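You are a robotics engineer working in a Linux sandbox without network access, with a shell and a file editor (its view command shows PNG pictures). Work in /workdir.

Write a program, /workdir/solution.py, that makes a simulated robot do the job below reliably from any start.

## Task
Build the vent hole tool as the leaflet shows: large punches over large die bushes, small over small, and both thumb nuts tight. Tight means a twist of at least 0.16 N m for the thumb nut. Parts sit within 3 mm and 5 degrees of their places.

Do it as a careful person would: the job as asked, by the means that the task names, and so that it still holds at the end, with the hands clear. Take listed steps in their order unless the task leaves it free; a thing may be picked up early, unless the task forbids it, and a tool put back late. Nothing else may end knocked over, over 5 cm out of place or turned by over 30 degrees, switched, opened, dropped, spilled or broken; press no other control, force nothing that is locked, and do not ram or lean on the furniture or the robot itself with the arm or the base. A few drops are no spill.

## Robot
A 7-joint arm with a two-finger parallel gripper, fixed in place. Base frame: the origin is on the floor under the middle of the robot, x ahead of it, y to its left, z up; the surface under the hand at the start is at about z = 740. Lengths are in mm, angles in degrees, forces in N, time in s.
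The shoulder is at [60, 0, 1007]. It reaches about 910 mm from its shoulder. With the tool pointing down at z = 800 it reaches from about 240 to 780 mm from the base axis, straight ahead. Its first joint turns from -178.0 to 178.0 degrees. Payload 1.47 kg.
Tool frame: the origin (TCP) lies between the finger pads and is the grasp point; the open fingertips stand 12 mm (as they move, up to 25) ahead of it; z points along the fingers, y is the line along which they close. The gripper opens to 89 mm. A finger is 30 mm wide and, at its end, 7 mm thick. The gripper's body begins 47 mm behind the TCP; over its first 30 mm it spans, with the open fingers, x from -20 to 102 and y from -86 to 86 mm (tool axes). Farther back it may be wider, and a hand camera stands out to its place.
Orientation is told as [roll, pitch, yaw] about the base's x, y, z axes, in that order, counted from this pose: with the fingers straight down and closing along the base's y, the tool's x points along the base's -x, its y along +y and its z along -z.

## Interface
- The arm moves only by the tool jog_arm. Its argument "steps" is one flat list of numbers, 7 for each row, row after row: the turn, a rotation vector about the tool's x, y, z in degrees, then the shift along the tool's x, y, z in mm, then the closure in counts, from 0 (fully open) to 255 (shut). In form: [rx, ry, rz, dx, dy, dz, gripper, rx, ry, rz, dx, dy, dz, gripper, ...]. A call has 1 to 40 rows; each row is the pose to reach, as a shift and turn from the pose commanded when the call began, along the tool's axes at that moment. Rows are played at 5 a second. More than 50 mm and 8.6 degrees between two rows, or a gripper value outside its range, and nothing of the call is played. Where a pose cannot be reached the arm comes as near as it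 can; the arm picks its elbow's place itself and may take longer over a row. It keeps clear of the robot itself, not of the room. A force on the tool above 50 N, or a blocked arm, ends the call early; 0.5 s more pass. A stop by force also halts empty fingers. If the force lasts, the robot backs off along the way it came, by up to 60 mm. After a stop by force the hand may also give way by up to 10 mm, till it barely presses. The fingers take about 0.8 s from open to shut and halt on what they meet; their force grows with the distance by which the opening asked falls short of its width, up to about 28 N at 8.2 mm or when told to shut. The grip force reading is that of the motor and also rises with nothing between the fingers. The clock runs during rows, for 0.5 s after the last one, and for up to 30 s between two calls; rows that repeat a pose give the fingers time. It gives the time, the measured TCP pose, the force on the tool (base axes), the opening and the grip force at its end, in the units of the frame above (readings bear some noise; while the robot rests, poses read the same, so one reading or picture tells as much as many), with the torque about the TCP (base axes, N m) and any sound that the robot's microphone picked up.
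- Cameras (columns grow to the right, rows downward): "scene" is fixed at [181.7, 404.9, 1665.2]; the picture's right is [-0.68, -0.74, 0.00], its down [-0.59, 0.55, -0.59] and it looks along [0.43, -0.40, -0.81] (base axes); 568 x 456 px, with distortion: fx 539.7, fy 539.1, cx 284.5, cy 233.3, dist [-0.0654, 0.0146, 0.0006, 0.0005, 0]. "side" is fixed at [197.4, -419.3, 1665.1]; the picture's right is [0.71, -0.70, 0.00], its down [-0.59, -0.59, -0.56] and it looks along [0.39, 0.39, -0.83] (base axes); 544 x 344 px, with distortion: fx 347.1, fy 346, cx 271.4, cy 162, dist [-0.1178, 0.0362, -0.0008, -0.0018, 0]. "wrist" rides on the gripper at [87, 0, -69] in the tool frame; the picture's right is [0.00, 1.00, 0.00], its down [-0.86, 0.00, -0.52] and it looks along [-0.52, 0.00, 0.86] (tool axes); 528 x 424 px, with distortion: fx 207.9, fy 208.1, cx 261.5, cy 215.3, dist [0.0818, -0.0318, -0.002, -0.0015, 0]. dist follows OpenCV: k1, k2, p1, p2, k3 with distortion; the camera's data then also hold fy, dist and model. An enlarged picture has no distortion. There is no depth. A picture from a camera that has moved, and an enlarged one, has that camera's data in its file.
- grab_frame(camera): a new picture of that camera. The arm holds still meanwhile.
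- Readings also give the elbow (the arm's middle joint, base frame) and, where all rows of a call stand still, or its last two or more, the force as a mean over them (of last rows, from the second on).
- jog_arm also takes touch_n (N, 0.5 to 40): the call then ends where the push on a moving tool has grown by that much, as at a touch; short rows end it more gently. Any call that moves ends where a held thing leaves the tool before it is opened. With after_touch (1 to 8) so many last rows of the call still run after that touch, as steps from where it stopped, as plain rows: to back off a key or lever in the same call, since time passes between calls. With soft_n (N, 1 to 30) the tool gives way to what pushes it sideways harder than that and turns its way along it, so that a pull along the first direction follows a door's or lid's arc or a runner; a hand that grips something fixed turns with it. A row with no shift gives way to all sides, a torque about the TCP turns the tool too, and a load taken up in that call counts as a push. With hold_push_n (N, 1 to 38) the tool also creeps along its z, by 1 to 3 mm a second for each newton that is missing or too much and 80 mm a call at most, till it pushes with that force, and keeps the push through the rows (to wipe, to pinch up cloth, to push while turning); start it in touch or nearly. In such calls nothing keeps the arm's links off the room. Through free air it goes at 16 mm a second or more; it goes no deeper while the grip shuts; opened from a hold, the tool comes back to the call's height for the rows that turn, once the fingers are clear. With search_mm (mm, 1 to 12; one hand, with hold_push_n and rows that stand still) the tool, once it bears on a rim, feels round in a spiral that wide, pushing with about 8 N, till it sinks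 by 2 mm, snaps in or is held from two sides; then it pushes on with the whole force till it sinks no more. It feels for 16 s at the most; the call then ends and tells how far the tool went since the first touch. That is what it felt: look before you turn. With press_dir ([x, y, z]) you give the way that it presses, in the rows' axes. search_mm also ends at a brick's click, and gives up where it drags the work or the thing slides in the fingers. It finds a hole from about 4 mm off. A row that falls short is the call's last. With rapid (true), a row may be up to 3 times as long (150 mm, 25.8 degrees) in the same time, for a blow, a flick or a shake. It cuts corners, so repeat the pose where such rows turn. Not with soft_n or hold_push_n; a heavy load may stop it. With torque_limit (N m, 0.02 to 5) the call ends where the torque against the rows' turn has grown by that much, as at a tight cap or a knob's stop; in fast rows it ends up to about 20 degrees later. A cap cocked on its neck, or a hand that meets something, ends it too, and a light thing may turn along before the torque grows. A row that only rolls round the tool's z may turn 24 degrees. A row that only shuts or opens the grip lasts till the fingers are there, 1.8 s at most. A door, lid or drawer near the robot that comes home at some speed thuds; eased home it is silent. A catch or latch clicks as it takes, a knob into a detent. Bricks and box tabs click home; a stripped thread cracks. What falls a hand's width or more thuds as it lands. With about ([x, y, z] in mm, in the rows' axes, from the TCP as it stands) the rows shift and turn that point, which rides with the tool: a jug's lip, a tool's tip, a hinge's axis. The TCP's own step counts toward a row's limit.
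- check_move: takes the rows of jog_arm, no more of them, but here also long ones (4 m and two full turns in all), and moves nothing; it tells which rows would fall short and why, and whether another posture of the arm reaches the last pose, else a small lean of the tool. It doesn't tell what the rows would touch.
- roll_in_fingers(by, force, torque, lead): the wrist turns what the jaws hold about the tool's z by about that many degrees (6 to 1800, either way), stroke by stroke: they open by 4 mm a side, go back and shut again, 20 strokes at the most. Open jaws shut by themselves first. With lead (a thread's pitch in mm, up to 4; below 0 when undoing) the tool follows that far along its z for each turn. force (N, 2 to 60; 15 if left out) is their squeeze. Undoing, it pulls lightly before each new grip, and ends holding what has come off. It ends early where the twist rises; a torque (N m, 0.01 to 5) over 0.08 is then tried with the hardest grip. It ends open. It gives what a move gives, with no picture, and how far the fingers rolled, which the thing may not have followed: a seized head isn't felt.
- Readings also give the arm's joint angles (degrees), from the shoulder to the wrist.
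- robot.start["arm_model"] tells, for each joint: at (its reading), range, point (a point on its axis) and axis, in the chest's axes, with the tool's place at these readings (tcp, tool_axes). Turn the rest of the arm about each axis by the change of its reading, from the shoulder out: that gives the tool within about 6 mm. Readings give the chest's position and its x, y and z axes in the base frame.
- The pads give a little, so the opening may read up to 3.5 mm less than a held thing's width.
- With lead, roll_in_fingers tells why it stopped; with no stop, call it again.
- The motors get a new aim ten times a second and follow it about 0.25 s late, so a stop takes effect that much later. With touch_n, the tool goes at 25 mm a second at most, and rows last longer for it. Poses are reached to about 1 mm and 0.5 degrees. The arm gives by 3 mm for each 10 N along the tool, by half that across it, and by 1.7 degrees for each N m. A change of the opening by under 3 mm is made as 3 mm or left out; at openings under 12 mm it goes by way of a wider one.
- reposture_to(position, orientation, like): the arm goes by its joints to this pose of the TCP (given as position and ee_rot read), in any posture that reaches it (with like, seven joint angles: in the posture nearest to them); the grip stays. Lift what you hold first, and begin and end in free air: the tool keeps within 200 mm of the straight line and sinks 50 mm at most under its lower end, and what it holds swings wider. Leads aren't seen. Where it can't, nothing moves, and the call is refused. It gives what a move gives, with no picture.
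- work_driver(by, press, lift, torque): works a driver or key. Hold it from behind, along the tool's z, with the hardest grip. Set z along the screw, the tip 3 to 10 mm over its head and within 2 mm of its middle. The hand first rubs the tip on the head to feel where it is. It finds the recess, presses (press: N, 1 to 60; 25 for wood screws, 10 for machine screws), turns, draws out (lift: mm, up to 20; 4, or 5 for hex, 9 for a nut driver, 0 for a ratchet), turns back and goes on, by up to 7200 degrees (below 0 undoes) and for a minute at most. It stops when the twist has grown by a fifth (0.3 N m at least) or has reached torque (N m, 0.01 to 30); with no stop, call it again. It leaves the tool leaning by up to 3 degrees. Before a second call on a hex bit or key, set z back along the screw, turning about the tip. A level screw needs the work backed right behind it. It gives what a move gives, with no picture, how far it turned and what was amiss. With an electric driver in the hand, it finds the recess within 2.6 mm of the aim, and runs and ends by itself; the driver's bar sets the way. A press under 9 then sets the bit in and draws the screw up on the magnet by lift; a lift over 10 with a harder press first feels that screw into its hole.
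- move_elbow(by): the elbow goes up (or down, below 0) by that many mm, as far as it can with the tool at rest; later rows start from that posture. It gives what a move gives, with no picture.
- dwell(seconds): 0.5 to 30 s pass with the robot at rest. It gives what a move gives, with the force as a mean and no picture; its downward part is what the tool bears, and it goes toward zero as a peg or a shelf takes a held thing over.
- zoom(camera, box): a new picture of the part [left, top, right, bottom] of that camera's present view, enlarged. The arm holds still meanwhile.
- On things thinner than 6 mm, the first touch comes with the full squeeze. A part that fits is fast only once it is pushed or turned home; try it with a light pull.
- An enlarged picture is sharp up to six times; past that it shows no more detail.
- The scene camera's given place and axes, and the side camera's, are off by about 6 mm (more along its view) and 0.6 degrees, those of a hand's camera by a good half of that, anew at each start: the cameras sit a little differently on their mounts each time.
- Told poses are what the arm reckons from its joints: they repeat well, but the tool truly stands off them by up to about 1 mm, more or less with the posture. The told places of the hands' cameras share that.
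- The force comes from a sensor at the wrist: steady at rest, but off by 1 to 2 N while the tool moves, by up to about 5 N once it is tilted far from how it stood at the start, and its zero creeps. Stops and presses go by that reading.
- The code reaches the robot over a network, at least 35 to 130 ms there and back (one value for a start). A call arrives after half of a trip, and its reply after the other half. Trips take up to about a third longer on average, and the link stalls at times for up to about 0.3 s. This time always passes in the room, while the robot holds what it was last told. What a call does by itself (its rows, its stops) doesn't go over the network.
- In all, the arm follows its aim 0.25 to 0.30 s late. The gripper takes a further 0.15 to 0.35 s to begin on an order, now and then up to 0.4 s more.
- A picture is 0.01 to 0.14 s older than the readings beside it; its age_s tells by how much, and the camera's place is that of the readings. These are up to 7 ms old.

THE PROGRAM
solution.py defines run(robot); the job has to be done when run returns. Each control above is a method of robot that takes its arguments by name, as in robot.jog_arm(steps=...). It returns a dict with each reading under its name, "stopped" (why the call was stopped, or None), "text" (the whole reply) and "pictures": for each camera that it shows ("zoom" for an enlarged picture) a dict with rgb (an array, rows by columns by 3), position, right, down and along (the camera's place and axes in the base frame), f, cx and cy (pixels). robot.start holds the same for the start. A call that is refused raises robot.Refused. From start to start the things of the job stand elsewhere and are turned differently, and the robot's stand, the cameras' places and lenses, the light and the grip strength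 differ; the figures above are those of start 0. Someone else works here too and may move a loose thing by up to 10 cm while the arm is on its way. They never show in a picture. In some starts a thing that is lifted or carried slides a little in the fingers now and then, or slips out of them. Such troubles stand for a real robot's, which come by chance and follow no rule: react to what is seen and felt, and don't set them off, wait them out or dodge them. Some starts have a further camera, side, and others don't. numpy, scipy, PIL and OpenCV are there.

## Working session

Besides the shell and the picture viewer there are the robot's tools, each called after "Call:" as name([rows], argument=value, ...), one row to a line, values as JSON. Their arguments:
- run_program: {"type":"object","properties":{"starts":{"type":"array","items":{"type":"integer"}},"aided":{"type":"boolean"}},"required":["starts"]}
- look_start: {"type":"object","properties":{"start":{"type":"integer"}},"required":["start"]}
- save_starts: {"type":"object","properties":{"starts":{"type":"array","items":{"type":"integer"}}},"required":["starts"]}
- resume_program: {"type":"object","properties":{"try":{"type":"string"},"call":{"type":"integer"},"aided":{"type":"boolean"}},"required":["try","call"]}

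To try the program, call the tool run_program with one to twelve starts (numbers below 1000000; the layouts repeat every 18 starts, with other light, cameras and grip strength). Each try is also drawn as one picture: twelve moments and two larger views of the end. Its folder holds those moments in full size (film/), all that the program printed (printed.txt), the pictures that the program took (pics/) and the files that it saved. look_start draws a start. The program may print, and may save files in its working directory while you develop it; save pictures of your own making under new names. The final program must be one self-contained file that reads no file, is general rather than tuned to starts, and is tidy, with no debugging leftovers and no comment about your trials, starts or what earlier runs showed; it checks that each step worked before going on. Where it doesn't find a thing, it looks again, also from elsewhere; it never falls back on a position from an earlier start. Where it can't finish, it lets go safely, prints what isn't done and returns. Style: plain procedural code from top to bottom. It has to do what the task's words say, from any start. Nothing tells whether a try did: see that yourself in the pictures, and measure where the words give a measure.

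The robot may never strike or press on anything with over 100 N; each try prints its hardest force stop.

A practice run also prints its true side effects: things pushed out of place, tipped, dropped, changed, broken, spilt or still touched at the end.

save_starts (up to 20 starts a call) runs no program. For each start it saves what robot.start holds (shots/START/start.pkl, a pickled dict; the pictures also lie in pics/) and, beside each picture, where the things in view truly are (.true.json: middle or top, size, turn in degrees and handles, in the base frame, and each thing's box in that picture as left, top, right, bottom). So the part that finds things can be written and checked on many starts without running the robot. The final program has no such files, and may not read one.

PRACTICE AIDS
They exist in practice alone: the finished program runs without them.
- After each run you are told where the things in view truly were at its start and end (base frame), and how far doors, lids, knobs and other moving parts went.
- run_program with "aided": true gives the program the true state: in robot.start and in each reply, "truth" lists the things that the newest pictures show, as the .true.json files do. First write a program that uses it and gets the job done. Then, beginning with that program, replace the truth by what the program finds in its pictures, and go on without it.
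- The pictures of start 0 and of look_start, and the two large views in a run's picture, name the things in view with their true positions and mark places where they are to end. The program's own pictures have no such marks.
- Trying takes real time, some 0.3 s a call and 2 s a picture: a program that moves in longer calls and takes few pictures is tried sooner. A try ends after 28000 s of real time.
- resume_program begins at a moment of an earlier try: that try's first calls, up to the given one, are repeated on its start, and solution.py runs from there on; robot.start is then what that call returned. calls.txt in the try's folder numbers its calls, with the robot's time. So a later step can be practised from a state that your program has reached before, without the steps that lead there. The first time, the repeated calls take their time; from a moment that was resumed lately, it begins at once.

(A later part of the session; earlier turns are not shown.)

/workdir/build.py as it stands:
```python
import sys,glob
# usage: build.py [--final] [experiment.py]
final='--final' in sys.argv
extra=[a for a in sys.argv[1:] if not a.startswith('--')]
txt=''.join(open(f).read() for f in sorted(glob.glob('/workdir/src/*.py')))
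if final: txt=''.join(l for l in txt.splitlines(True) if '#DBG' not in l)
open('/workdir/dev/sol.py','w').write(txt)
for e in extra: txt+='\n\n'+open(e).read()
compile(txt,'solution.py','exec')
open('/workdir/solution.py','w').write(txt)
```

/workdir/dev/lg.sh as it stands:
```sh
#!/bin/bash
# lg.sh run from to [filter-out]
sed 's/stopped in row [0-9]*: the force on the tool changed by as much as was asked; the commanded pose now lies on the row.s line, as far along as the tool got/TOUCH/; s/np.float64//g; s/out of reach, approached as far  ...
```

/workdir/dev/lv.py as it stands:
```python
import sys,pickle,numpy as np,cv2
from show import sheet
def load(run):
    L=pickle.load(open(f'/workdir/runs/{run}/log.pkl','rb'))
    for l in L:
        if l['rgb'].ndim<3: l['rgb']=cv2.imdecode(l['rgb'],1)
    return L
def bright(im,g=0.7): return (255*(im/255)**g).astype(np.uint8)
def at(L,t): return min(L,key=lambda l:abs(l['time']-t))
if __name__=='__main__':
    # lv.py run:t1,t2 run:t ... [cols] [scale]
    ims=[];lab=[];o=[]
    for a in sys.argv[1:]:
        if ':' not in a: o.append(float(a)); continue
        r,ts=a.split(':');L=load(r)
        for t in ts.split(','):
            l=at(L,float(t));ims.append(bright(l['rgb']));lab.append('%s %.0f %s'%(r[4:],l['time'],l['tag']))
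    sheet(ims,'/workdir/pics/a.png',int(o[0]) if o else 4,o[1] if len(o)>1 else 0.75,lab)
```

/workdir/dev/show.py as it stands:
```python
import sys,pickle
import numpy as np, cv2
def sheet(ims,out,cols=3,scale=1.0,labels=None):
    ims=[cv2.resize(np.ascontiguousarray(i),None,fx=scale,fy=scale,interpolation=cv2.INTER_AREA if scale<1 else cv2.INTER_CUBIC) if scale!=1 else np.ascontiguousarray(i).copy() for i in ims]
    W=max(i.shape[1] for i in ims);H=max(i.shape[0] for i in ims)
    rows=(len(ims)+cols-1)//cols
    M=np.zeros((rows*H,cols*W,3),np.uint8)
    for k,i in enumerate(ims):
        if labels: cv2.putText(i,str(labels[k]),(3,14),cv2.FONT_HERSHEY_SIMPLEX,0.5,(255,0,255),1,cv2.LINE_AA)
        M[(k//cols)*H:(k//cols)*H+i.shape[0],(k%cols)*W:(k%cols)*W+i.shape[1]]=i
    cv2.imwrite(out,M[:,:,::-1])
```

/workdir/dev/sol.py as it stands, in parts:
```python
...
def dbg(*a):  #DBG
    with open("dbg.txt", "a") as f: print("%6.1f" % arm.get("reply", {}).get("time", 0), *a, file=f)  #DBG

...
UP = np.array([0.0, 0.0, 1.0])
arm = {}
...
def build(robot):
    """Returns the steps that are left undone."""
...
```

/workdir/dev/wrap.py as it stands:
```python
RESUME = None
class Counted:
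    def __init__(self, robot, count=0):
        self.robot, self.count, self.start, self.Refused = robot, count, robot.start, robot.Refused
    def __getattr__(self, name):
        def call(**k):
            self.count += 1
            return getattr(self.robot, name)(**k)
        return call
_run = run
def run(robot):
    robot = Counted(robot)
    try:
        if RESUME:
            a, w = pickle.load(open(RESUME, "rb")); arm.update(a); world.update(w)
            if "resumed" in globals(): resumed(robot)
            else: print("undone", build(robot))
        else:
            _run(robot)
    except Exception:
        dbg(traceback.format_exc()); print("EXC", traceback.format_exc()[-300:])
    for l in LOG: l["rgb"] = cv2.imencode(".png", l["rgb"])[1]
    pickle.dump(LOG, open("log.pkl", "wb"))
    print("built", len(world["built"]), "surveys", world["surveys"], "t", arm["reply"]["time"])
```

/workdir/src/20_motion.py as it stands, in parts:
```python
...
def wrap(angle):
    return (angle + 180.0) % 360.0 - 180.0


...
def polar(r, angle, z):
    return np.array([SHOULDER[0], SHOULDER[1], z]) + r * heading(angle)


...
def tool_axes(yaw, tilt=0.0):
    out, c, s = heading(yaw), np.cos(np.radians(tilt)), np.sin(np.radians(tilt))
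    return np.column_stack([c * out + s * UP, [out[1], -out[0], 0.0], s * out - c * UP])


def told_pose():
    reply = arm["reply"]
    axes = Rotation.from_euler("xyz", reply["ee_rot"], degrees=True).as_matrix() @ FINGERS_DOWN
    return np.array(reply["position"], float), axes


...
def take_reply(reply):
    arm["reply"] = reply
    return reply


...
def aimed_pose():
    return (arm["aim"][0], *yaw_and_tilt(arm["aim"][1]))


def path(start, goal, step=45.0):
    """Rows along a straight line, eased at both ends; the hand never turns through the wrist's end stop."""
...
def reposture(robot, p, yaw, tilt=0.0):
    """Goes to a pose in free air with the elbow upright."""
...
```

View /workdir/pics/a.png

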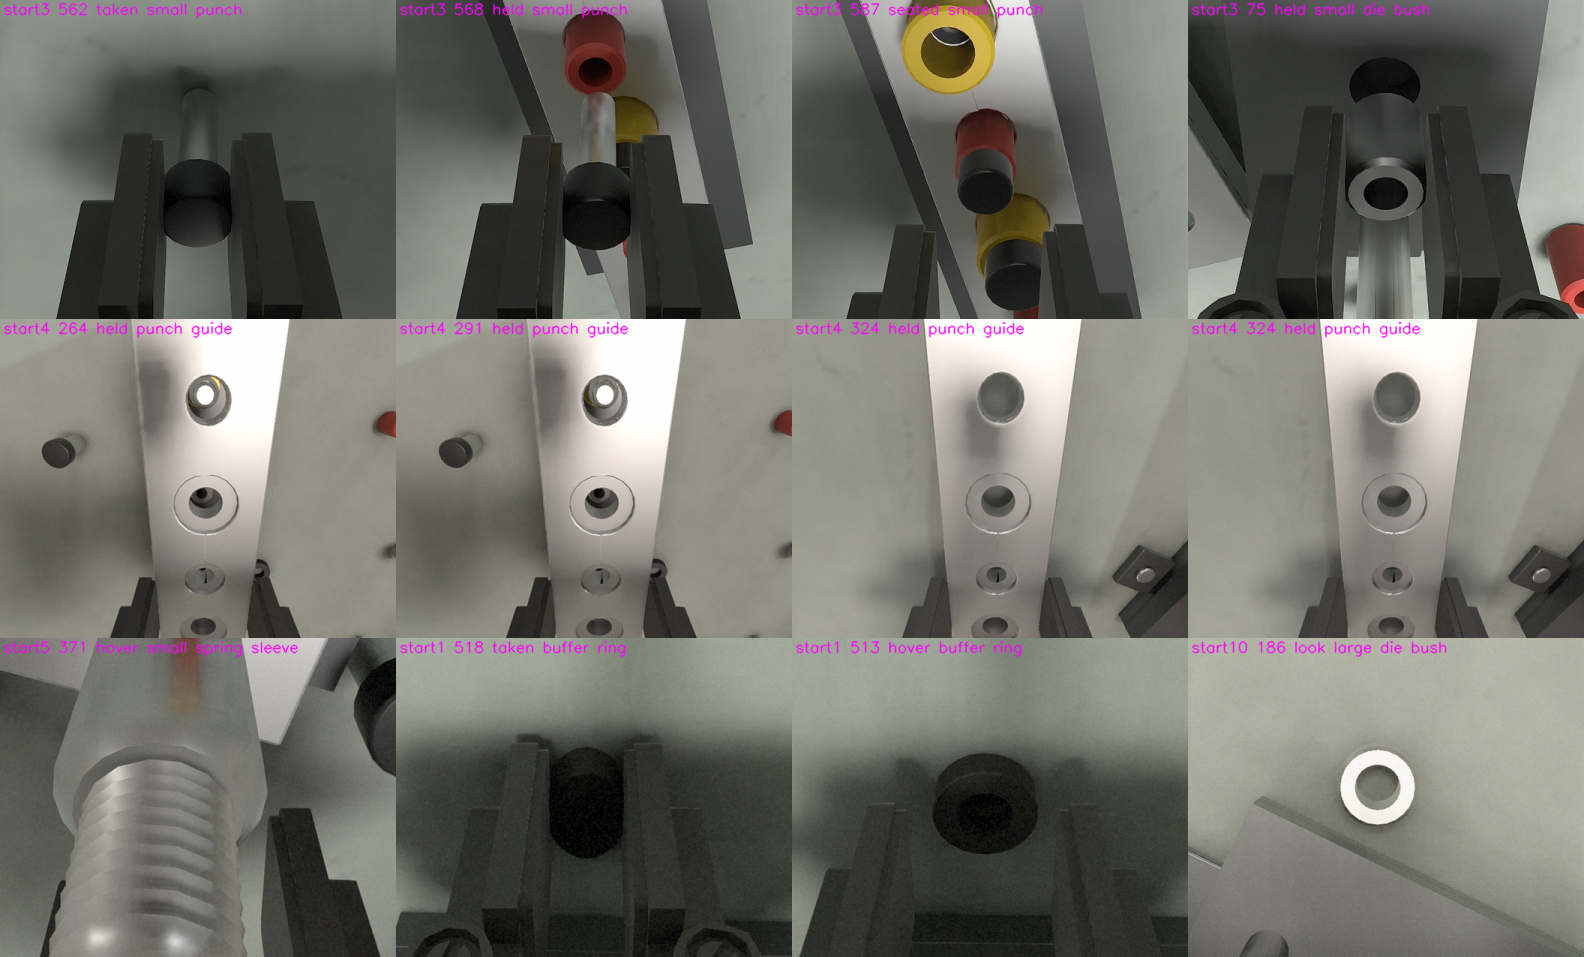

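```bash
cd /workdir
cat > dev/e_servo.py <<'EOF'
def err():
    p, a = told_pose()
    return np.r_[p - arm["aim"][0], Rotation.from_matrix(a @ arm["aim"][1].T).as_rotvec(degrees=True)]
def note(tag):
    dbg("%-8s" % tag, err(), np.array(arm["reply"]["joint angles"]))
def raw(robot, poses, **o):
    p0, axes0 = arm["aim"]; rows = []
    for p, axes in poses:
        rows += [*Rotation.from_matrix(axes0.T @ axes).as_rotvec(degrees=True), *(axes0.T @ (p - p0)), arm["grip"]]
    take_reply(robot.jog_arm(steps=[round(float(v), 3) for v in rows], **o)); arm["aim"] = poses[-1]
def run(robot):
    arm.update(reply=robot.start, grip=0.0, mount=np.zeros(6)); arm["aim"] = told_pose()
    reposture(robot, polar(500, -40, 1065), -40, 21)
    for k, (yaw, mode) in enumerate(((120, ""), (-105, ""), (120, "elbow"), (-105, "elbow"), (120, "repo"), (-105, "repo"))):
        raw(robot, path(aimed_pose(), (polar(600, 30 if k % 2 else -35, 980), 0, 0)))
        P = np.array([560, 20, 980.])
        raw(robot, path(aimed_pose(), (P, yaw, 0))); note("long")
        if mode == "elbow": take_reply(robot.move_elbow(by=100)); note("elbow")
        if mode == "repo": reposture(robot, P, yaw, 0); note("repo")
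        A = tool_axes(yaw)
        for i in range(4):
            P = P - 2 * UP; raw(robot, [(P, A)]); note("2")
        for i in range(2):
            raw(robot, [(P - 1 * UP, A), (P - 2 * UP, A), (P - 3 * UP, A), (P - 3 * UP, A)]); P = P - 3 * UP; note("1x3")
        for i in range(2):
            raw(robot, [(P - d * UP, A) for d in (.4, .8, 1.2, 1.6, 2, 2.4, 2.8)], touch_n=5); P = P - 2.8 * UP; note(".4x7")
        for i in range(2):
            P = P - 6 * UP; raw(robot, [(P, A)], touch_n=5); note("6t")
EOF
python3 build.py dev/e_servo.py
```

```text
(no output)
```

Call:
run_program(starts=[3])

```text
start 3: the program ran to its end; ended at 126 s after 77 calls; force stops 0; side effects: none; picture: runs/011_start3/film.png
truly, at the start (base frame, mm): large die bush middle [740.0, 177.0, 751.0], turned 74.0 degrees; large spring sleeve middle [671.0, 17.0, 751.0], turned -25.0 degrees; large punch middle [682.0, 164.0, 760.0], turned 126.0 degrees; small die bush middle [584.0, 219.0, 751.0], turned 42.0 degrees; small spring sleeve middle [490.0, -391.0, 751.0], turned -91.0 degrees; small punch middle [505.0, -170.0, 760.0], turned -133.0 degrees; large die bush middle [692.0, 111.0, 751.0], turned -81.0 degrees; large spring sleeve middle [602.0, -183.0, 751.0], turned 97.0 degrees; large punch middle [642.0, -39.0, 760.0], turned -35.0 degrees; small die bush middle [828.0, 286.0, 751.0], turned -27.0 degrees; small spring sleeve middle [620.0, -126.0, 751.0], turned 80.0 degrees; small punch middle [558.0, -148.0, 760.0], turned 104.0 degrees; punch guide middle [471.0, -25.0, 746.0], turned 109.0 degrees; striker bar middle [503.0, 272.0, 745.0], turned -79.0 degrees; brass spacer middle [670.0, 395.0, 747.0], turned 41.0 degrees; buffer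 ring middle [436.0, 144.0, 744.0], turned 0.0 degrees
truly, at the end (base frame, mm): large die bush middle [740.0, 177.0, 751.0], turned 74.0 degrees; large spring sleeve middle [671.0, 17.0, 751.0], turned -25.0 degrees; large punch middle [682.0, 164.0, 760.0], turned 126.0 degrees; small die bush middle [584.0, 219.0, 751.0], turned 42.0 degrees; small spring sleeve middle [490.0, -391.0, 751.0], turned -91.0 degrees; small punch middle [505.0, -170.0, 760.0], turned -133.0 degrees; large die bush middle [692.0, 111.0, 751.0], turned -81.0 degrees; large spring sleeve middle [602.0, -183.0, 751.0], turned 97.0 degrees; large punch middle [642.0, -39.0, 760.0], turned -35.0 degrees; small die bush middle [828.0, 286.0, 751.0], turned -27.0 degrees; small spring sleeve middle [620.0, -126.0, 751.0], turned 80.0 degrees; small punch middle [558.0, -148.0, 760.0], turned 104.0 degrees; punch guide middle [471.0, -25.0, 746.0], turned 109.0 degrees; striker bar middle [503.0, 272.0, 745.0], turned -79.0 degrees; brass spacer middle [670.0, 395.0, 747.0], turned 41.0 degrees; buffer ring middle [436.0, 144.0, 744.0], turned 0.0 degrees
```

```bash
cd /workdir && cat runs/011_start3/dbg.txt | sed 's/  */ /g'
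```

```text
 9.9 long [ 0.3 -0.2 -0.1 -0.14 0.04 -0. ] [ -22.3 6. 25.7 108.3 -3. 66.4 -115.5]
 10.8 2 [ 0.3 -0.4 -0.4 -0.14 0.04 0.2 ] [ -22.3 6.1 25.7 108.5 -3.1 66. -115.6]
 11.6 2 [ 0.2 -0.2 -0.5 -0.14 0.04 0.2 ] [ -22.3 6.2 25.7 108.8 -3.1 65.7 -115.6]
 12.4 2 [ 0. -0.2 -0.1 -0.14 0.04 0.2 ] [ -22.2 6.2 25.7 109. -3.2 65.4 -115.6]
 13.2 2 [-0.3 -0.2 0. -0.14 0.04 0.2 ] [ -22.2 6.3 25.7 109.3 -3.2 65.1 -115.6]
 14.7 1x3 [-0.1 -0.1 0.5 -0.14 0.04 0.2 ] [ -22.2 6.4 25.6 109.6 -3.3 64.7 -115.5]
 16.1 1x3 [ 0.1 -0.3 0. -0.14 0.04 0.2 ] [ -22.2 6.6 25.6 109.9 -3.4 64.2 -115.4]
 18.1 .4x7 [ 0.3 -0.5 -0.3 -0.14 0.04 0.2 ] [ -22.1 6.8 25.6 110.2 -3.4 63.7 -115.4]
 20.1 .4x7 [ 0.1 -0.4 0.5 -0.14 0.04 0.2 ] [ -22.1 6.9 25.6 110.5 -3.5 63.4 -115.4]
 21.0 6t [-0.3 0.2 -0. -0.14 0.04 0.2 ] [ -22. 7.2 25.5 111.3 -3.7 62.4 -115.2]
 21.9 6t [ 0.2 0.4 -0. -0.14 0.04 0.2 ] [ -21.9 7.5 25.5 111.8 -3.9 61.4 -115. ]
 29.9 long [ 0.1 -0.2 0.1 0.17 -0.15 0.1 ] [ 1.7 5.2 0.6 108.5 0.2 66.1 107.1]
 30.7 2 [-0.3 -0.2 -0.1 0.17 -0.15 0.2 ] [ 1.6 5.3 0.6 108.8 0.1 65.8 107. ]
 31.6 2 [ 0.1 -0.1 -0.5 0.17 -0.15 0.2 ] [ 1.7 5.5 0.6 109. 0.1 65.4 107. ]
 32.4 2 [ 0.2 -0.3 -0.2 0.17 -0.15 0.2 ] [ 1.7 5.5 0.6 109.3 0.1 65.1 107. ]
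 33.3 2 [ 0.4 -0.3 0.1 0.17 -0.15 0.2 ] [ 1.7 5.6 0.5 109.5 0.1 64.8 107. ]
 34.9 1x3 [ 0.5 -0.2 -0.5 0.17 -0.15 0.2 ] [ 1.7 5.8 0.5 109.8 0.1 64.3 107. ]
 36.3 1x3 [ 0.4 -0.4 -0.7 0.17 -0.15 0.2 ] [ 1.7 5.9 0.5 110.1 0.1 63.8 107. ]
 38.3 .4x7 [ 0.3 -0.3 0.5 0.17 -0.15 0.2 ] [ 1.7 6. 0.5 110.4 0.1 63.5 107. ]
 40.3 .4x7 [ 0.4 -0.5 -0. 0.17 -0.15 0.2 ] [ 1.7 6.1 0.5 110.7 0.1 63. 107. ]
 41.2 6t [-0.2 0.5 -0.3 0.17 -0.15 0.2 ] [ 1.7 6.4 0.6 111.5 0.1 62. 107. ]
 42.1 6t [-0.1 0.3 -0. 0.17 -0.15 0.2 ] [ 1.7 6.7 0.5 112.1 0.1 61.1 107. ]
 50.1 long [-0.4 0.4 0. -0.19 0.12 -0.1 ] [ -16.8 5.8 20.1 108.3 -2.4 66.5 -115.8]
 51.0 elbow [-0.3 0.2 0.3 -0.19 0.12 -0.1 ] [ -16.8 5.8 20.1 108.3 -2.4 66.5 -115.8]
 51.9 2 [-0.2 0.3 -0.1 -0.19 0.12 -0.1 ] [ -16.8 5.9 20.1 108.5 -2.4 66.1 -115.7]
 52.7 2 [-0.4 0.2 0. -0.19 0.12 -0.1 ] [ -16.8 5.9 20. 108.8 -2.4 65.8 -115.7]
 53.5 2 [-0.5 0.2 -0.2 -0.19 0.12 -0.1 ] [ -16.8 6. 20. 109. -2.5 65.5 -115.7]
 54.3 2 [-0.4 0.1 -0.3 -0.19 0.12 -0.1 ] [ -16.8 6.1 20. 109.3 -2.5 65.2 -115.7]
 55.8 1x3 [ 0. 0.1 -0.5 -0.19 0.12 -0.1 ] [ -16.8 6.3 20. 109.6 -2.6 64.7 -115.6]
 57.2 1x3 [ 0.1 0.2 0.5 -0.19 0.12 -0.1 ] [ -16.7 6.4 20. 109.8 -2.6 64.4 -115.6]
 59.2 .4x7 [ 0.1 0. 0.1 -0.19 0.12 -0.1 ] [ -16.7 6.6 20. 110.1 -2.7 63.9 -115.5]
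 61.2 .4x7 [-0.1 0.1 -0.5 -0.19 0.12 -0.1 ] [ -16.7 6.7 20. 110.5 -2.8 63.4 -115.5]
 62.1 6t [ 0.1 0.2 -0.2 -0.19 0.12 -0.1 ] [ -16.7 7. 19.9 111.1 -2.9 62.5 -115.4]
 63.0 6t [ 0.1 0.2 0.1 -0.19 0.12 -0.1 ] [ -16.6 7.3 19.9 111.7 -3. 61.6 -115.3]
 71.0 long [ 0.2 -0.5 0.2 -0.17 0.15 0.1 ] [ 5.4 5.5 -3.2 108.1 0.2 66.5 107. ]
 72.0 elbow [ 0.3 -0.1 0.2 -0.17 0.15 0.2 ] [ 5.4 5.6 -3.2 108.1 0.1 66.5 107. ]
 72.8 2 [ 0.3 -0.2 0. -0.17 0.15 0.2 ] [ 5.4 5.6 -3.2 108.3 0.1 66.2 107. ]
 73.6 2 [ 0.3 -0.1 -0.2 -0.17 0.15 0.2 ] [ 5.4 5.7 -3.2 108.6 0.2 65.9 107. ]
 74.4 2 [ 0.2 0. -0.1 -0.17 0.15 0.2 ] [ 5.4 5.8 -3.2 108.9 0.2 65.6 107. ]
 75.2 2 [-0.2 -0.3 -0.2 -0.17 0.15 0.2 ] [ 5.4 5.9 -3.2 109.1 0.2 65.2 107. ]
 76.7 1x3 [ 0.2 0. -0.2 -0.17 0.15 0.2 ] [ 5.4 6. -3.2 109.4 0.2 64.8 107. ]
 78.1 1x3 [ 0.4 -0.1 0. -0.17 0.15 0.2 ] [ 5.4 6.1 -3.2 109.8 0.2 64.3 107. ]
 80.1 .4x7 [ 0.1 -0.1 -0.1 -0.17 0.15 0.2 ] [ 5.4 6.3 -3.2 110.1 0.2 63.8 107. ]
 82.1 .4x7 [ 0. 0. 0.4 -0.17 0.15 0.2 ] [ 5.4 6.3 -3.2 110.4 0.2 63.5 107. ]
 83.0 6t [ 0.2 0. -0.1 -0.17 0.15 0.2 ] [ 5.4 6.7 -3.2 111. 0.2 62.5 107. ]
 83.8 6t [ 0.1 -0.1 -0.1 -0.17 0.15 0.2 ] [ 5.4 7. -3.2 111.7 0.2 61.5 106.9]
 92.0 long [-0.3 0.3 0. -0.19 0.12 -0. ] [ -14.1 5.7 17.2 108.3 -2.1 66.4 -116.1]
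 93.0 repo [-0.2 -0.5 0. -0.19 0.12 -0.2 ] [ -4.9 5.5 7.5 108.3 -0.9 66.4 -116.9]
 93.9 2 [-0.2 -0.3 -0.1 -0.19 0.12 -0.1 ] [ -5. 5.5 7.6 108.5 -1. 66.1 -116.9]
 94.7 2 [-0.3 -0.3 -0.4 -0.19 0.12 -0.1 ] [ -5. 5.6 7.6 108.8 -1. 65.8 -116.9]
 95.5 2 [-0.3 0.1 -0.3 -0.19 0.12 -0.1 ] [ -5. 5.7 7.6 109. -1.1 65.4 -116.8]
 96.3 2 [-0.1 0. 0.2 -0.19 0.12 -0.1 ] [ -5. 5.8 7.6 109.2 -1.1 65.1 -116.8]
 97.8 1x3 [-0.2 -0.1 0.3 -0.19 0.12 -0.1 ] [ -5. 5.9 7.6 109.5 -1.1 64.8 -116.8]
 99.4 1x3 [ 0.2 0. 0.2 -0.19 0.12 -0.1 ] [ -4.9 6.1 7.6 109.8 -1.1 64.3 -116.8]
 101.4 .4x7 [ 0. -0.2 0.1 -0.19 0.12 -0.1 ] [ -4.9 6.2 7.6 110.2 -1.1 63.8 -116.8]
 103.4 .4x7 [-0.1 0.1 -0.5 -0.19 0.12 -0.1 ] [ -4.9 6.3 7.6 110.6 -1.2 63.3 -116.8]
 104.3 6t [ 0.1 0. 0.1 -0.19 0.12 -0.1 ] [ -4.9 6.7 7.6 111.1 -1.2 62.4 -116.7]
 105.1 6t [ 0.3 -0.1 -0. -0.19 0.12 -0.1 ] [ -4.9 7. 7.6 111.7 -1.3 61.5 -116.7]
 113.2 long [ 0. -0.1 -0.2 0.07 -0.12 -0. ] [ 14.1 5.4 -12.3 108.5 1.3 66.1 106.3]
 114.1 repo [ 0.1 0.1 -0.1 0.07 -0.12 0.1 ] [ 14.1 5.4 -12.3 108.5 1.3 66.1 106.3]
 114.9 2 [-0.3 -0.1 -0.3 0. 0. 0.1] [ 14.1 5.5 -12.3 108.7 1.3 65.8 106.2]
 115.7 2 [-0.4 0. -0.2 0. 0. 0.1] [ 14.1 5.6 -12.3 109. 1.3 65.5 106.2]
 116.5 2 [-0.3 -0.1 -0.4 0. 0. 0.1] [ 14.1 5.7 -12.3 109.3 1.4 65.2 106.2]
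 117.4 2 [ 0. 0. -0.5 -0.03 -0.1 0.1 ] [ 14.1 5.8 -12.3 109.5 1.4 64.8 106.2]
 118.8 1x3 [ 0.1 0. -0.1 0.07 -0.12 0.1 ] [ 14. 5.9 -12.3 109.8 1.4 64.4 106.1]
 120.2 1x3 [ 0.1 -0.2 -0.2 0. 0. 0.1] [ 14. 6.1 -12.3 110.1 1.5 63.9 106.1]
 122.2 .4x7 [ 0. -0.1 0.3 -0.03 -0.1 0.1 ] [ 14. 6.1 -12.2 110.3 1.5 63.6 106.1]
 124.2 .4x7 [ 0. 0.2 -0. 0. 0. 0.1] [ 14. 6.3 -12.2 110.7 1.5 63.1 106.1]
 125.1 6t [-0.1 -0.1 -0.3 0. 0. 0.1] [ 14. 6.6 -12.2 111.3 1.6 62.2 106. ]
 126.1 6t [-0.1 -0.4 -0.1 0. 0. 0.1] [ 13.9 6.9 -12.2 111.9 1.7 61.3 105.9]
```

```bash
cd /workdir; ls; wc -l src/*.py; cat build.py; cat dev/wrap.py
```

```text
build.py
dev
mont.py
pics
runs
shots
solution.py
src
start0
   26 src/10_head.py
   45 src/12_parts.py
   20 src/15_shapes.py
  169 src/20_motion.py
  192 src/30_vision.py
  191 src/35_models.py
  130 src/40_find.py
   95 src/50_world.py
   79 src/60_hand.py
  214 src/70_pick.py
  166 src/80_build.py
 1327 total
import sys,glob
# usage: build.py [--final] [experiment.py]
final='--final' in sys.argv
extra=[a for a in sys.argv[1:] if not a.startswith('--')]
txt=''.join(open(f).read() for f in sorted(glob.glob('/workdir/src/*.py')))
if final: txt=''.join(l for l in txt.splitlines(True) if '#DBG' not in l)
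open('/workdir/dev/sol.py','w').write(txt)
for e in extra: txt+='\n\n'+open(e).read()
compile(txt,'solution.py','exec')
open('/workdir/solution.py','w').write(txt)
RESUME = None
class Counted:
    def __init__(self, robot, count=0):
        self.robot, self.count, self.start, self.Refused = robot, count, robot.start, robot.Refused
    def __getattr__(self, name):
        def call(**k):
            self.count += 1
            return getattr(self.robot, name)(**k)
        return call
_run = run
def run(robot):
    robot = Counted(robot)
    try:
        if RESUME:
            a, w = pickle.load(open(RESUME, "rb")); arm.update(a); world.update(w)
            if "resumed" in globals(): resumed(robot)
            else: print("undone", build(robot))
        else:
            _run(robot)
    except Exception:
        dbg(traceback.format_exc()); print("EXC", traceback.format_exc()[-300:])
    for l in LOG: l["rgb"] = cv2.imencode(".png", l["rgb"])[1]
    pickle.dump(LOG, open("log.pkl", "wb"))
    print("built", len(world["built"]), "surveys", world["surveys"], "t", arm["reply"]["time"])
```

```bash
cd /workdir; cat src/10_head.py src/12_parts.py src/15_shapes.py src/20_motion.py
```

```text
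"""Builds the vent hole tool of the leaflet with one arm and its wrist camera."""
from functools import lru_cache

import cv2
import numpy as np
from scipy.optimize import least_squares
from scipy.spatial.transform import Rotation

import pickle, time, traceback  #DBG
np.set_printoptions(precision=2, suppress=True, linewidth=200)  #DBG
LOG = []  #DBG
def dbg(*a):  #DBG
    with open("dbg.txt", "a") as f: print("%6.1f" % arm.get("reply", {}).get("time", 0), *a, file=f)  #DBG

# Arm and camera. A pose is (point, yaw, tilt): the camera's side of the hand faces along yaw,
# the fingers lean that way by tilt, and the line along which they close stays level.
TABLE = 740.0
SHOULDER = np.array([60.0, 0.0, 1007.0])
FULL_GAP = 88.9
MOUNT_AT = np.array([86.9, 0.0, -69.2])
MOUNT_AXES = Rotation.from_euler("zyx", [90, -31.1, 0], degrees=True).as_matrix()
FINGERS_DOWN = np.diag([-1.0, 1.0, -1.0])
UP = np.array([0.0, 0.0, 1.0])

arm = {}
world = {}

# Round parts: outer radius, bore radius, height, chamfer and colour. A punch is a head on a shank.
ROUND = {
    "large die bush": dict(r=11.0, bore=6.05, h=22.0, chamfer=1.0, colour="grey"),
    "small die bush": dict(r=8.0, bore=4.05, h=22.0, chamfer=1.0, colour="grey"),
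    "brass spacer": dict(r=11.0, bore=6.4, h=14.0, chamfer=0.5, colour="yellow"),
    "large spring sleeve": dict(r=11.0, bore=6.25, h=22.0, chamfer=1.0, colour="yellow"),
    "small spring sleeve": dict(r=8.0, bore=4.25, h=22.0, chamfer=1.0, colour="red"),
    "large punch": dict(r=9.0, bore=0.0, h=41.0, chamfer=0.5, colour="grey", shank=6.0, head=10.0, point=2.0),
    "small punch": dict(r=7.0, bore=0.0, h=41.0, chamfer=0.5, colour="grey", shank=4.0, head=10.0, point=2.0),
    "buffer ring": dict(r=12.0, bore=6.35, h=8.0, chamfer=0.0, colour="grey"),
    "thumb nut": dict(r=15.0, bore=4.05, h=14.0, chamfer=0.0, colour="yellow"),
}

# Oblong things: length, width, height and holes (place along the length, radius, depth below the top).
POST = 84.0
SEATS = ((-50.0, "small"), (-16.0, "large"), (16.0, "small"), (50.0, "large"))
POST_HOLES = [(-POST, 6.7, 0.0), (POST, 6.7, 0.0)]
POCKETS = [(x, 11.1 if size == "large" else 8.1, 0.0) for x, size in SEATS]
OBLONG = {
    "base": dict(l=210.0, w=70.0, h=22.0, holes=POCKETS),
    "rack": dict(l=190.0, w=50.0, h=24.0, holes=[(-69.0, 4.6, 0.0), (-23.0, 6.7, 0.0), (23.0, 4.6, 0.0), (69.0, 6.7, 0.0)]),
    "punch guide": dict(l=210.0, w=42.0, h=12.0, holes=POST_HOLES + POCKETS + [(x, r - 5.0 if r > 10 else r - 4.0, 3.0)
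                                                                            for x, r, _ in POCKETS]),
    "striker bar": dict(l=210.0, w=34.0, h=10.0, holes=POST_HOLES),
}
POST_SHOULDER, POST_TIP = 96.0, 109.0
LEAFLET_WIDTH, LEAFLET_SLANT, LEAFLET_LEAN = 420.0, 297.0, np.radians(30.0)

# For each part, above the table: where its foot ends up and where it first meets the work.
# Then how far above its foot the fingertips take it.
HEIGHTS = {
    "die bush": (10.0, 22.0, 14.0),
    "brass spacer": (22.0, POST_TIP, 6.0),
    "punch guide": (36.0, POST_TIP, 2.5),
    "spring sleeve": (45.0, 48.0, 8.0),
    "punch": (36.0, 67.0, 32.5),
    "striker bar": (77.0, POST_TIP, 2.0),
    "buffer ring": (87.0, POST_TIP, 2.0),
    "thumb nut": (95.0, POST_TIP, 3.0),
}


def heights_of(kind):
    return HEIGHTS[kind.replace("large ", "").replace("small ", "")]


def tip_ahead(gap):
    """How far the fingertips stand ahead of the TCP at this opening."""
    return float(np.interp(gap, [0, 21, 32, 42, 55, 68, 89], [24.2, 25.0, 24.8, 24.0, 22.2, 19.2, 12.3]))


def hand_boxes(gap):
    """The hand as boxes in the tool frame: fingers, links, palm; then the upper body, camera and bracket."""
    tip, half = tip_ahead(gap), gap / 2.0
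    boxes = []
    for x, inner, outer, top, bottom in ((15.5, half, half + 7.0, tip - 40, tip),
                                         (9.0, half, half + 13.0, tip - 45, tip - 7),
                                         (14.0, min(half, 0.5 * half + 7.0), half + 19.0, tip - 62, tip - 38),
                                         (8.0, 20.0, half + 36.0, -75.0, tip - 52),
                                         (8.0, 20.0, 56.0 + 0.35 * gap, -90.0, tip - 64)):
        boxes += [([-x, inner, top], [x, outer, bottom]), ([-x, -outer, top], [x, -inner, bottom])]
    boxes += [([-23, -51, -85], [23, 51, -47]), ([-57, -52, -250], [40, 52, -80]),
              ([76, -18, -100], [110, 18, -64]), ([35, -12, -128], [90, 12, -84])]
    return [(np.array(low, float), np.array(high, float)) for low, high in boxes]


# ---------------------------------------------------------------- moving the arm

def wrap(angle):
    return (angle + 180.0) % 360.0 - 180.0


def heading(yaw):
    return np.array([np.cos(np.radians(yaw)), np.sin(np.radians(yaw)), 0.0])


def bearing(p):
    return np.degrees(np.arctan2(p[1] - SHOULDER[1], p[0] - SHOULDER[0]))


def radius(p):
    return np.hypot(p[0] - SHOULDER[0], p[1] - SHOULDER[1])


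def polar(r, angle, z):
    return np.array([SHOULDER[0], SHOULDER[1], z]) + r * heading(angle)


def at_height(p, z):
    return np.array([p[0], p[1], z], float)


def tool_axes(yaw, tilt=0.0):
    out, c, s = heading(yaw), np.cos(np.radians(tilt)), np.sin(np.radians(tilt))
    return np.column_stack([c * out + s * UP, [out[1], -out[0], 0.0], s * out - c * UP])


def told_pose():
    reply = arm["reply"]
    axes = Rotation.from_euler("xyz", reply["ee_rot"], degrees=True).as_matrix() @ FINGERS_DOWN
    return np.array(reply["position"], float), axes


def yaw_and_tilt(axes):
    yaw = np.degrees(np.arctan2(axes[0, 1], -axes[1, 1]))
    return yaw, np.degrees(np.arctan2(axes[2, 0], -axes[2, 2]))


def stretch(p, axes):
    """Distance from the shoulder to the wrist for this tool pose; the arm is straight at 648."""
    v = p - 247.0 * axes[:, 2] - SHOULDER
    along = v @ axes[:, 2]
    return np.hypot(along, np.linalg.norm(v - along * axes[:, 2]) - 76.0)


def reachable(p, yaw, tilt=0.0, most=643.0):
    axes = tool_axes(yaw, tilt)
    wrist = p - 247.0 * axes[:, 2]
    return 215.0 < stretch(p, axes) < most and radius(wrist) > 230.0 and abs(wrap(yaw - bearing(wrist))) < 165.0


def counts(gap):
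    return float(np.clip(255.0 * (1.0 - gap / FULL_GAP), 0, 255))


def take_reply(reply):
    arm["reply"] = reply
    return reply


def play(robot, poses, **options):
    """Runs through (point, axes) poses. Returns why the robot stopped, or None."""
    for first in range(0, len(poses), 40):
        chunk = poses[first:first + 40]
        p0, axes0 = arm["aim"]
        rows = []
        for p, axes in chunk:
            turn = Rotation.from_matrix(axes0.T @ axes).as_rotvec(degrees=True)
            rows += [*turn, *(axes0.T @ (p - p0)), arm["grip"]]
        reply = take_reply(robot.jog_arm(steps=[round(float(v), 3) for v in rows], **options))
        arm["aim"] = chunk[-1]
        short = "out of reach" in reply["text"]
        stop = reply["stopped"] or ("out of reach" if short else None)
        p, axes = told_pose()
        astray = np.linalg.norm(p - chunk[-1][0]) > 2.0 or np.linalg.norm(axes - chunk[-1][1]) > 0.02
        if stop or (astray and np.linalg.norm(reply["ft_force"]) < 3.0):
            if not stop or "as much as was asked" not in stop: dbg("   stop:", stop, p - chunk[-1][0], reply["ft_force"], [l for l in reply["text"].split("\n") if "out of reach" in l or "sound" in l or "heard" in l])  #DBG
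            arm["aim"] = (p, axes)
        if stop:
            return stop
    return None


def aimed_pose():
    return (arm["aim"][0], *yaw_and_tilt(arm["aim"][1]))


def path(start, goal, step=45.0):
    """Rows along a straight line, eased at both ends; the hand never turns through the wrist's end stop."""
    (p0, yaw0, tilt0), (p, yaw, tilt) = start, goal
    turn = wrap(bearing(p) - bearing(p0)) + wrap(yaw - bearing(p)) - wrap(yaw0 - bearing(p0))
    n = int(np.ceil(max(np.linalg.norm(p - p0) / step, np.hypot(turn, tilt - tilt0) / 7.8, 1)))
    parts = np.ones(n) if n == 1 else np.r_[0.5, np.ones(n - 1), 0.4, 0.1]
    return [(p0 + s * (p - p0), tool_axes(yaw0 + s * turn, tilt0 + s * (tilt - tilt0)))
            for s in np.cumsum(parts) / parts.sum()]


def move(robot, p, yaw, tilt=0.0, step=45.0, **options):
    return play(robot, path(aimed_pose(), (p, yaw, tilt), step), **options)


def reposture(robot, p, yaw, tilt=0.0):
    """Goes to a pose in free air with the elbow upright."""
    axes = tool_axes(yaw, tilt)
    angles = Rotation.from_matrix(axes @ FINGERS_DOWN).as_euler("xyz", degrees=True)
    like = [bearing(p), 15.0, 0.0, 105.0, 0.0, 60.0, wrap(bearing(p) - yaw)]
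    take_reply(robot.reposture_to(position=[float(v) for v in p], orientation=[float(v) for v in angles],
                                  like=[float(v) for v in like]))
    arm["aim"] = (np.array(p, float), axes)


def hold_still(robot, rows=2, **options):
    return play(robot, [arm["aim"]] * rows, **options)


def set_gap(robot, gap):
    arm["grip"] = counts(gap)
    return hold_still(robot, 1)


def rise_by(robot, height, step=20.0):
    p, yaw, tilt = aimed_pose()
    return move(robot, p + height * UP, yaw, tilt, step)


def steer(robot, p, yaw, tilt):
    """A short move to a pose that makes up for what the arm now stands off its aim."""
    (aim, aimed), (at, axes) = arm["aim"], told_pose()
    return play(robot, [(aim + p - at, tool_axes(yaw, tilt) @ axes.T @ aimed)], touch_n=5.0)


def lower_to(robot, z, step, **options):
    """Straight down in even steps."""
    p, axes = arm["aim"]
    count = max(int(np.ceil((p[2] - z) / step)), 1)
    return play(robot, [(at_height(p, h), axes) for h in np.linspace(p[2], z, count + 1)[1:]], **options)


# ---------------------------------------------------------------- taking pictures

def take_view(robot, target, zoom):
    """An enlarged wrist picture about a point, with the tool's pose at that moment."""
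    p, axes = told_pose()
    lens = arm["lens"]
    height, width = lens["rgb"].shape[:2]
    ray = MOUNT_AXES.T @ (axes.T @ (target - p) - MOUNT_AT)
    xy = ray[:2] / ray[2]
    r2 = min(xy @ xy, 2.0)
    centre = np.array([lens["cx"], lens["cy"]]) + lens["f"] * xy * (1 + lens["dist"][0] * r2 + lens["dist"][1] * r2 * r2)
    half = np.array([width, height]) / (2.0 * zoom)
    centre = np.clip(centre, half, np.array([width, height]) - half)
    box = [int(round(v)) for v in (*(centre - half), *(centre + half))]
    picture = robot.zoom(camera="wrist", box=box)["pictures"]["zoom"]
    view = {"rgb": picture["rgb"], "f": picture["f"], "centre": np.array([picture["cx"], picture["cy"]]),
            "tool": (p, axes), "gap": arm["reply"]["finger_gap"]}
    LOG.append(dict(view, time=arm["reply"]["time"], joints=arm["reply"]["joint angles"], tag=arm.get("tag"), target=np.array(target)))  #DBG
    return view


def pose_to_view(target, yaw, tilt, distance):
    """The TCP's place from which the wrist camera looks straight at a point."""
    axes = tool_axes(yaw, tilt)
    return target - axes @ (MOUNT_AT + distance * MOUNT_AXES[:, 2])
```

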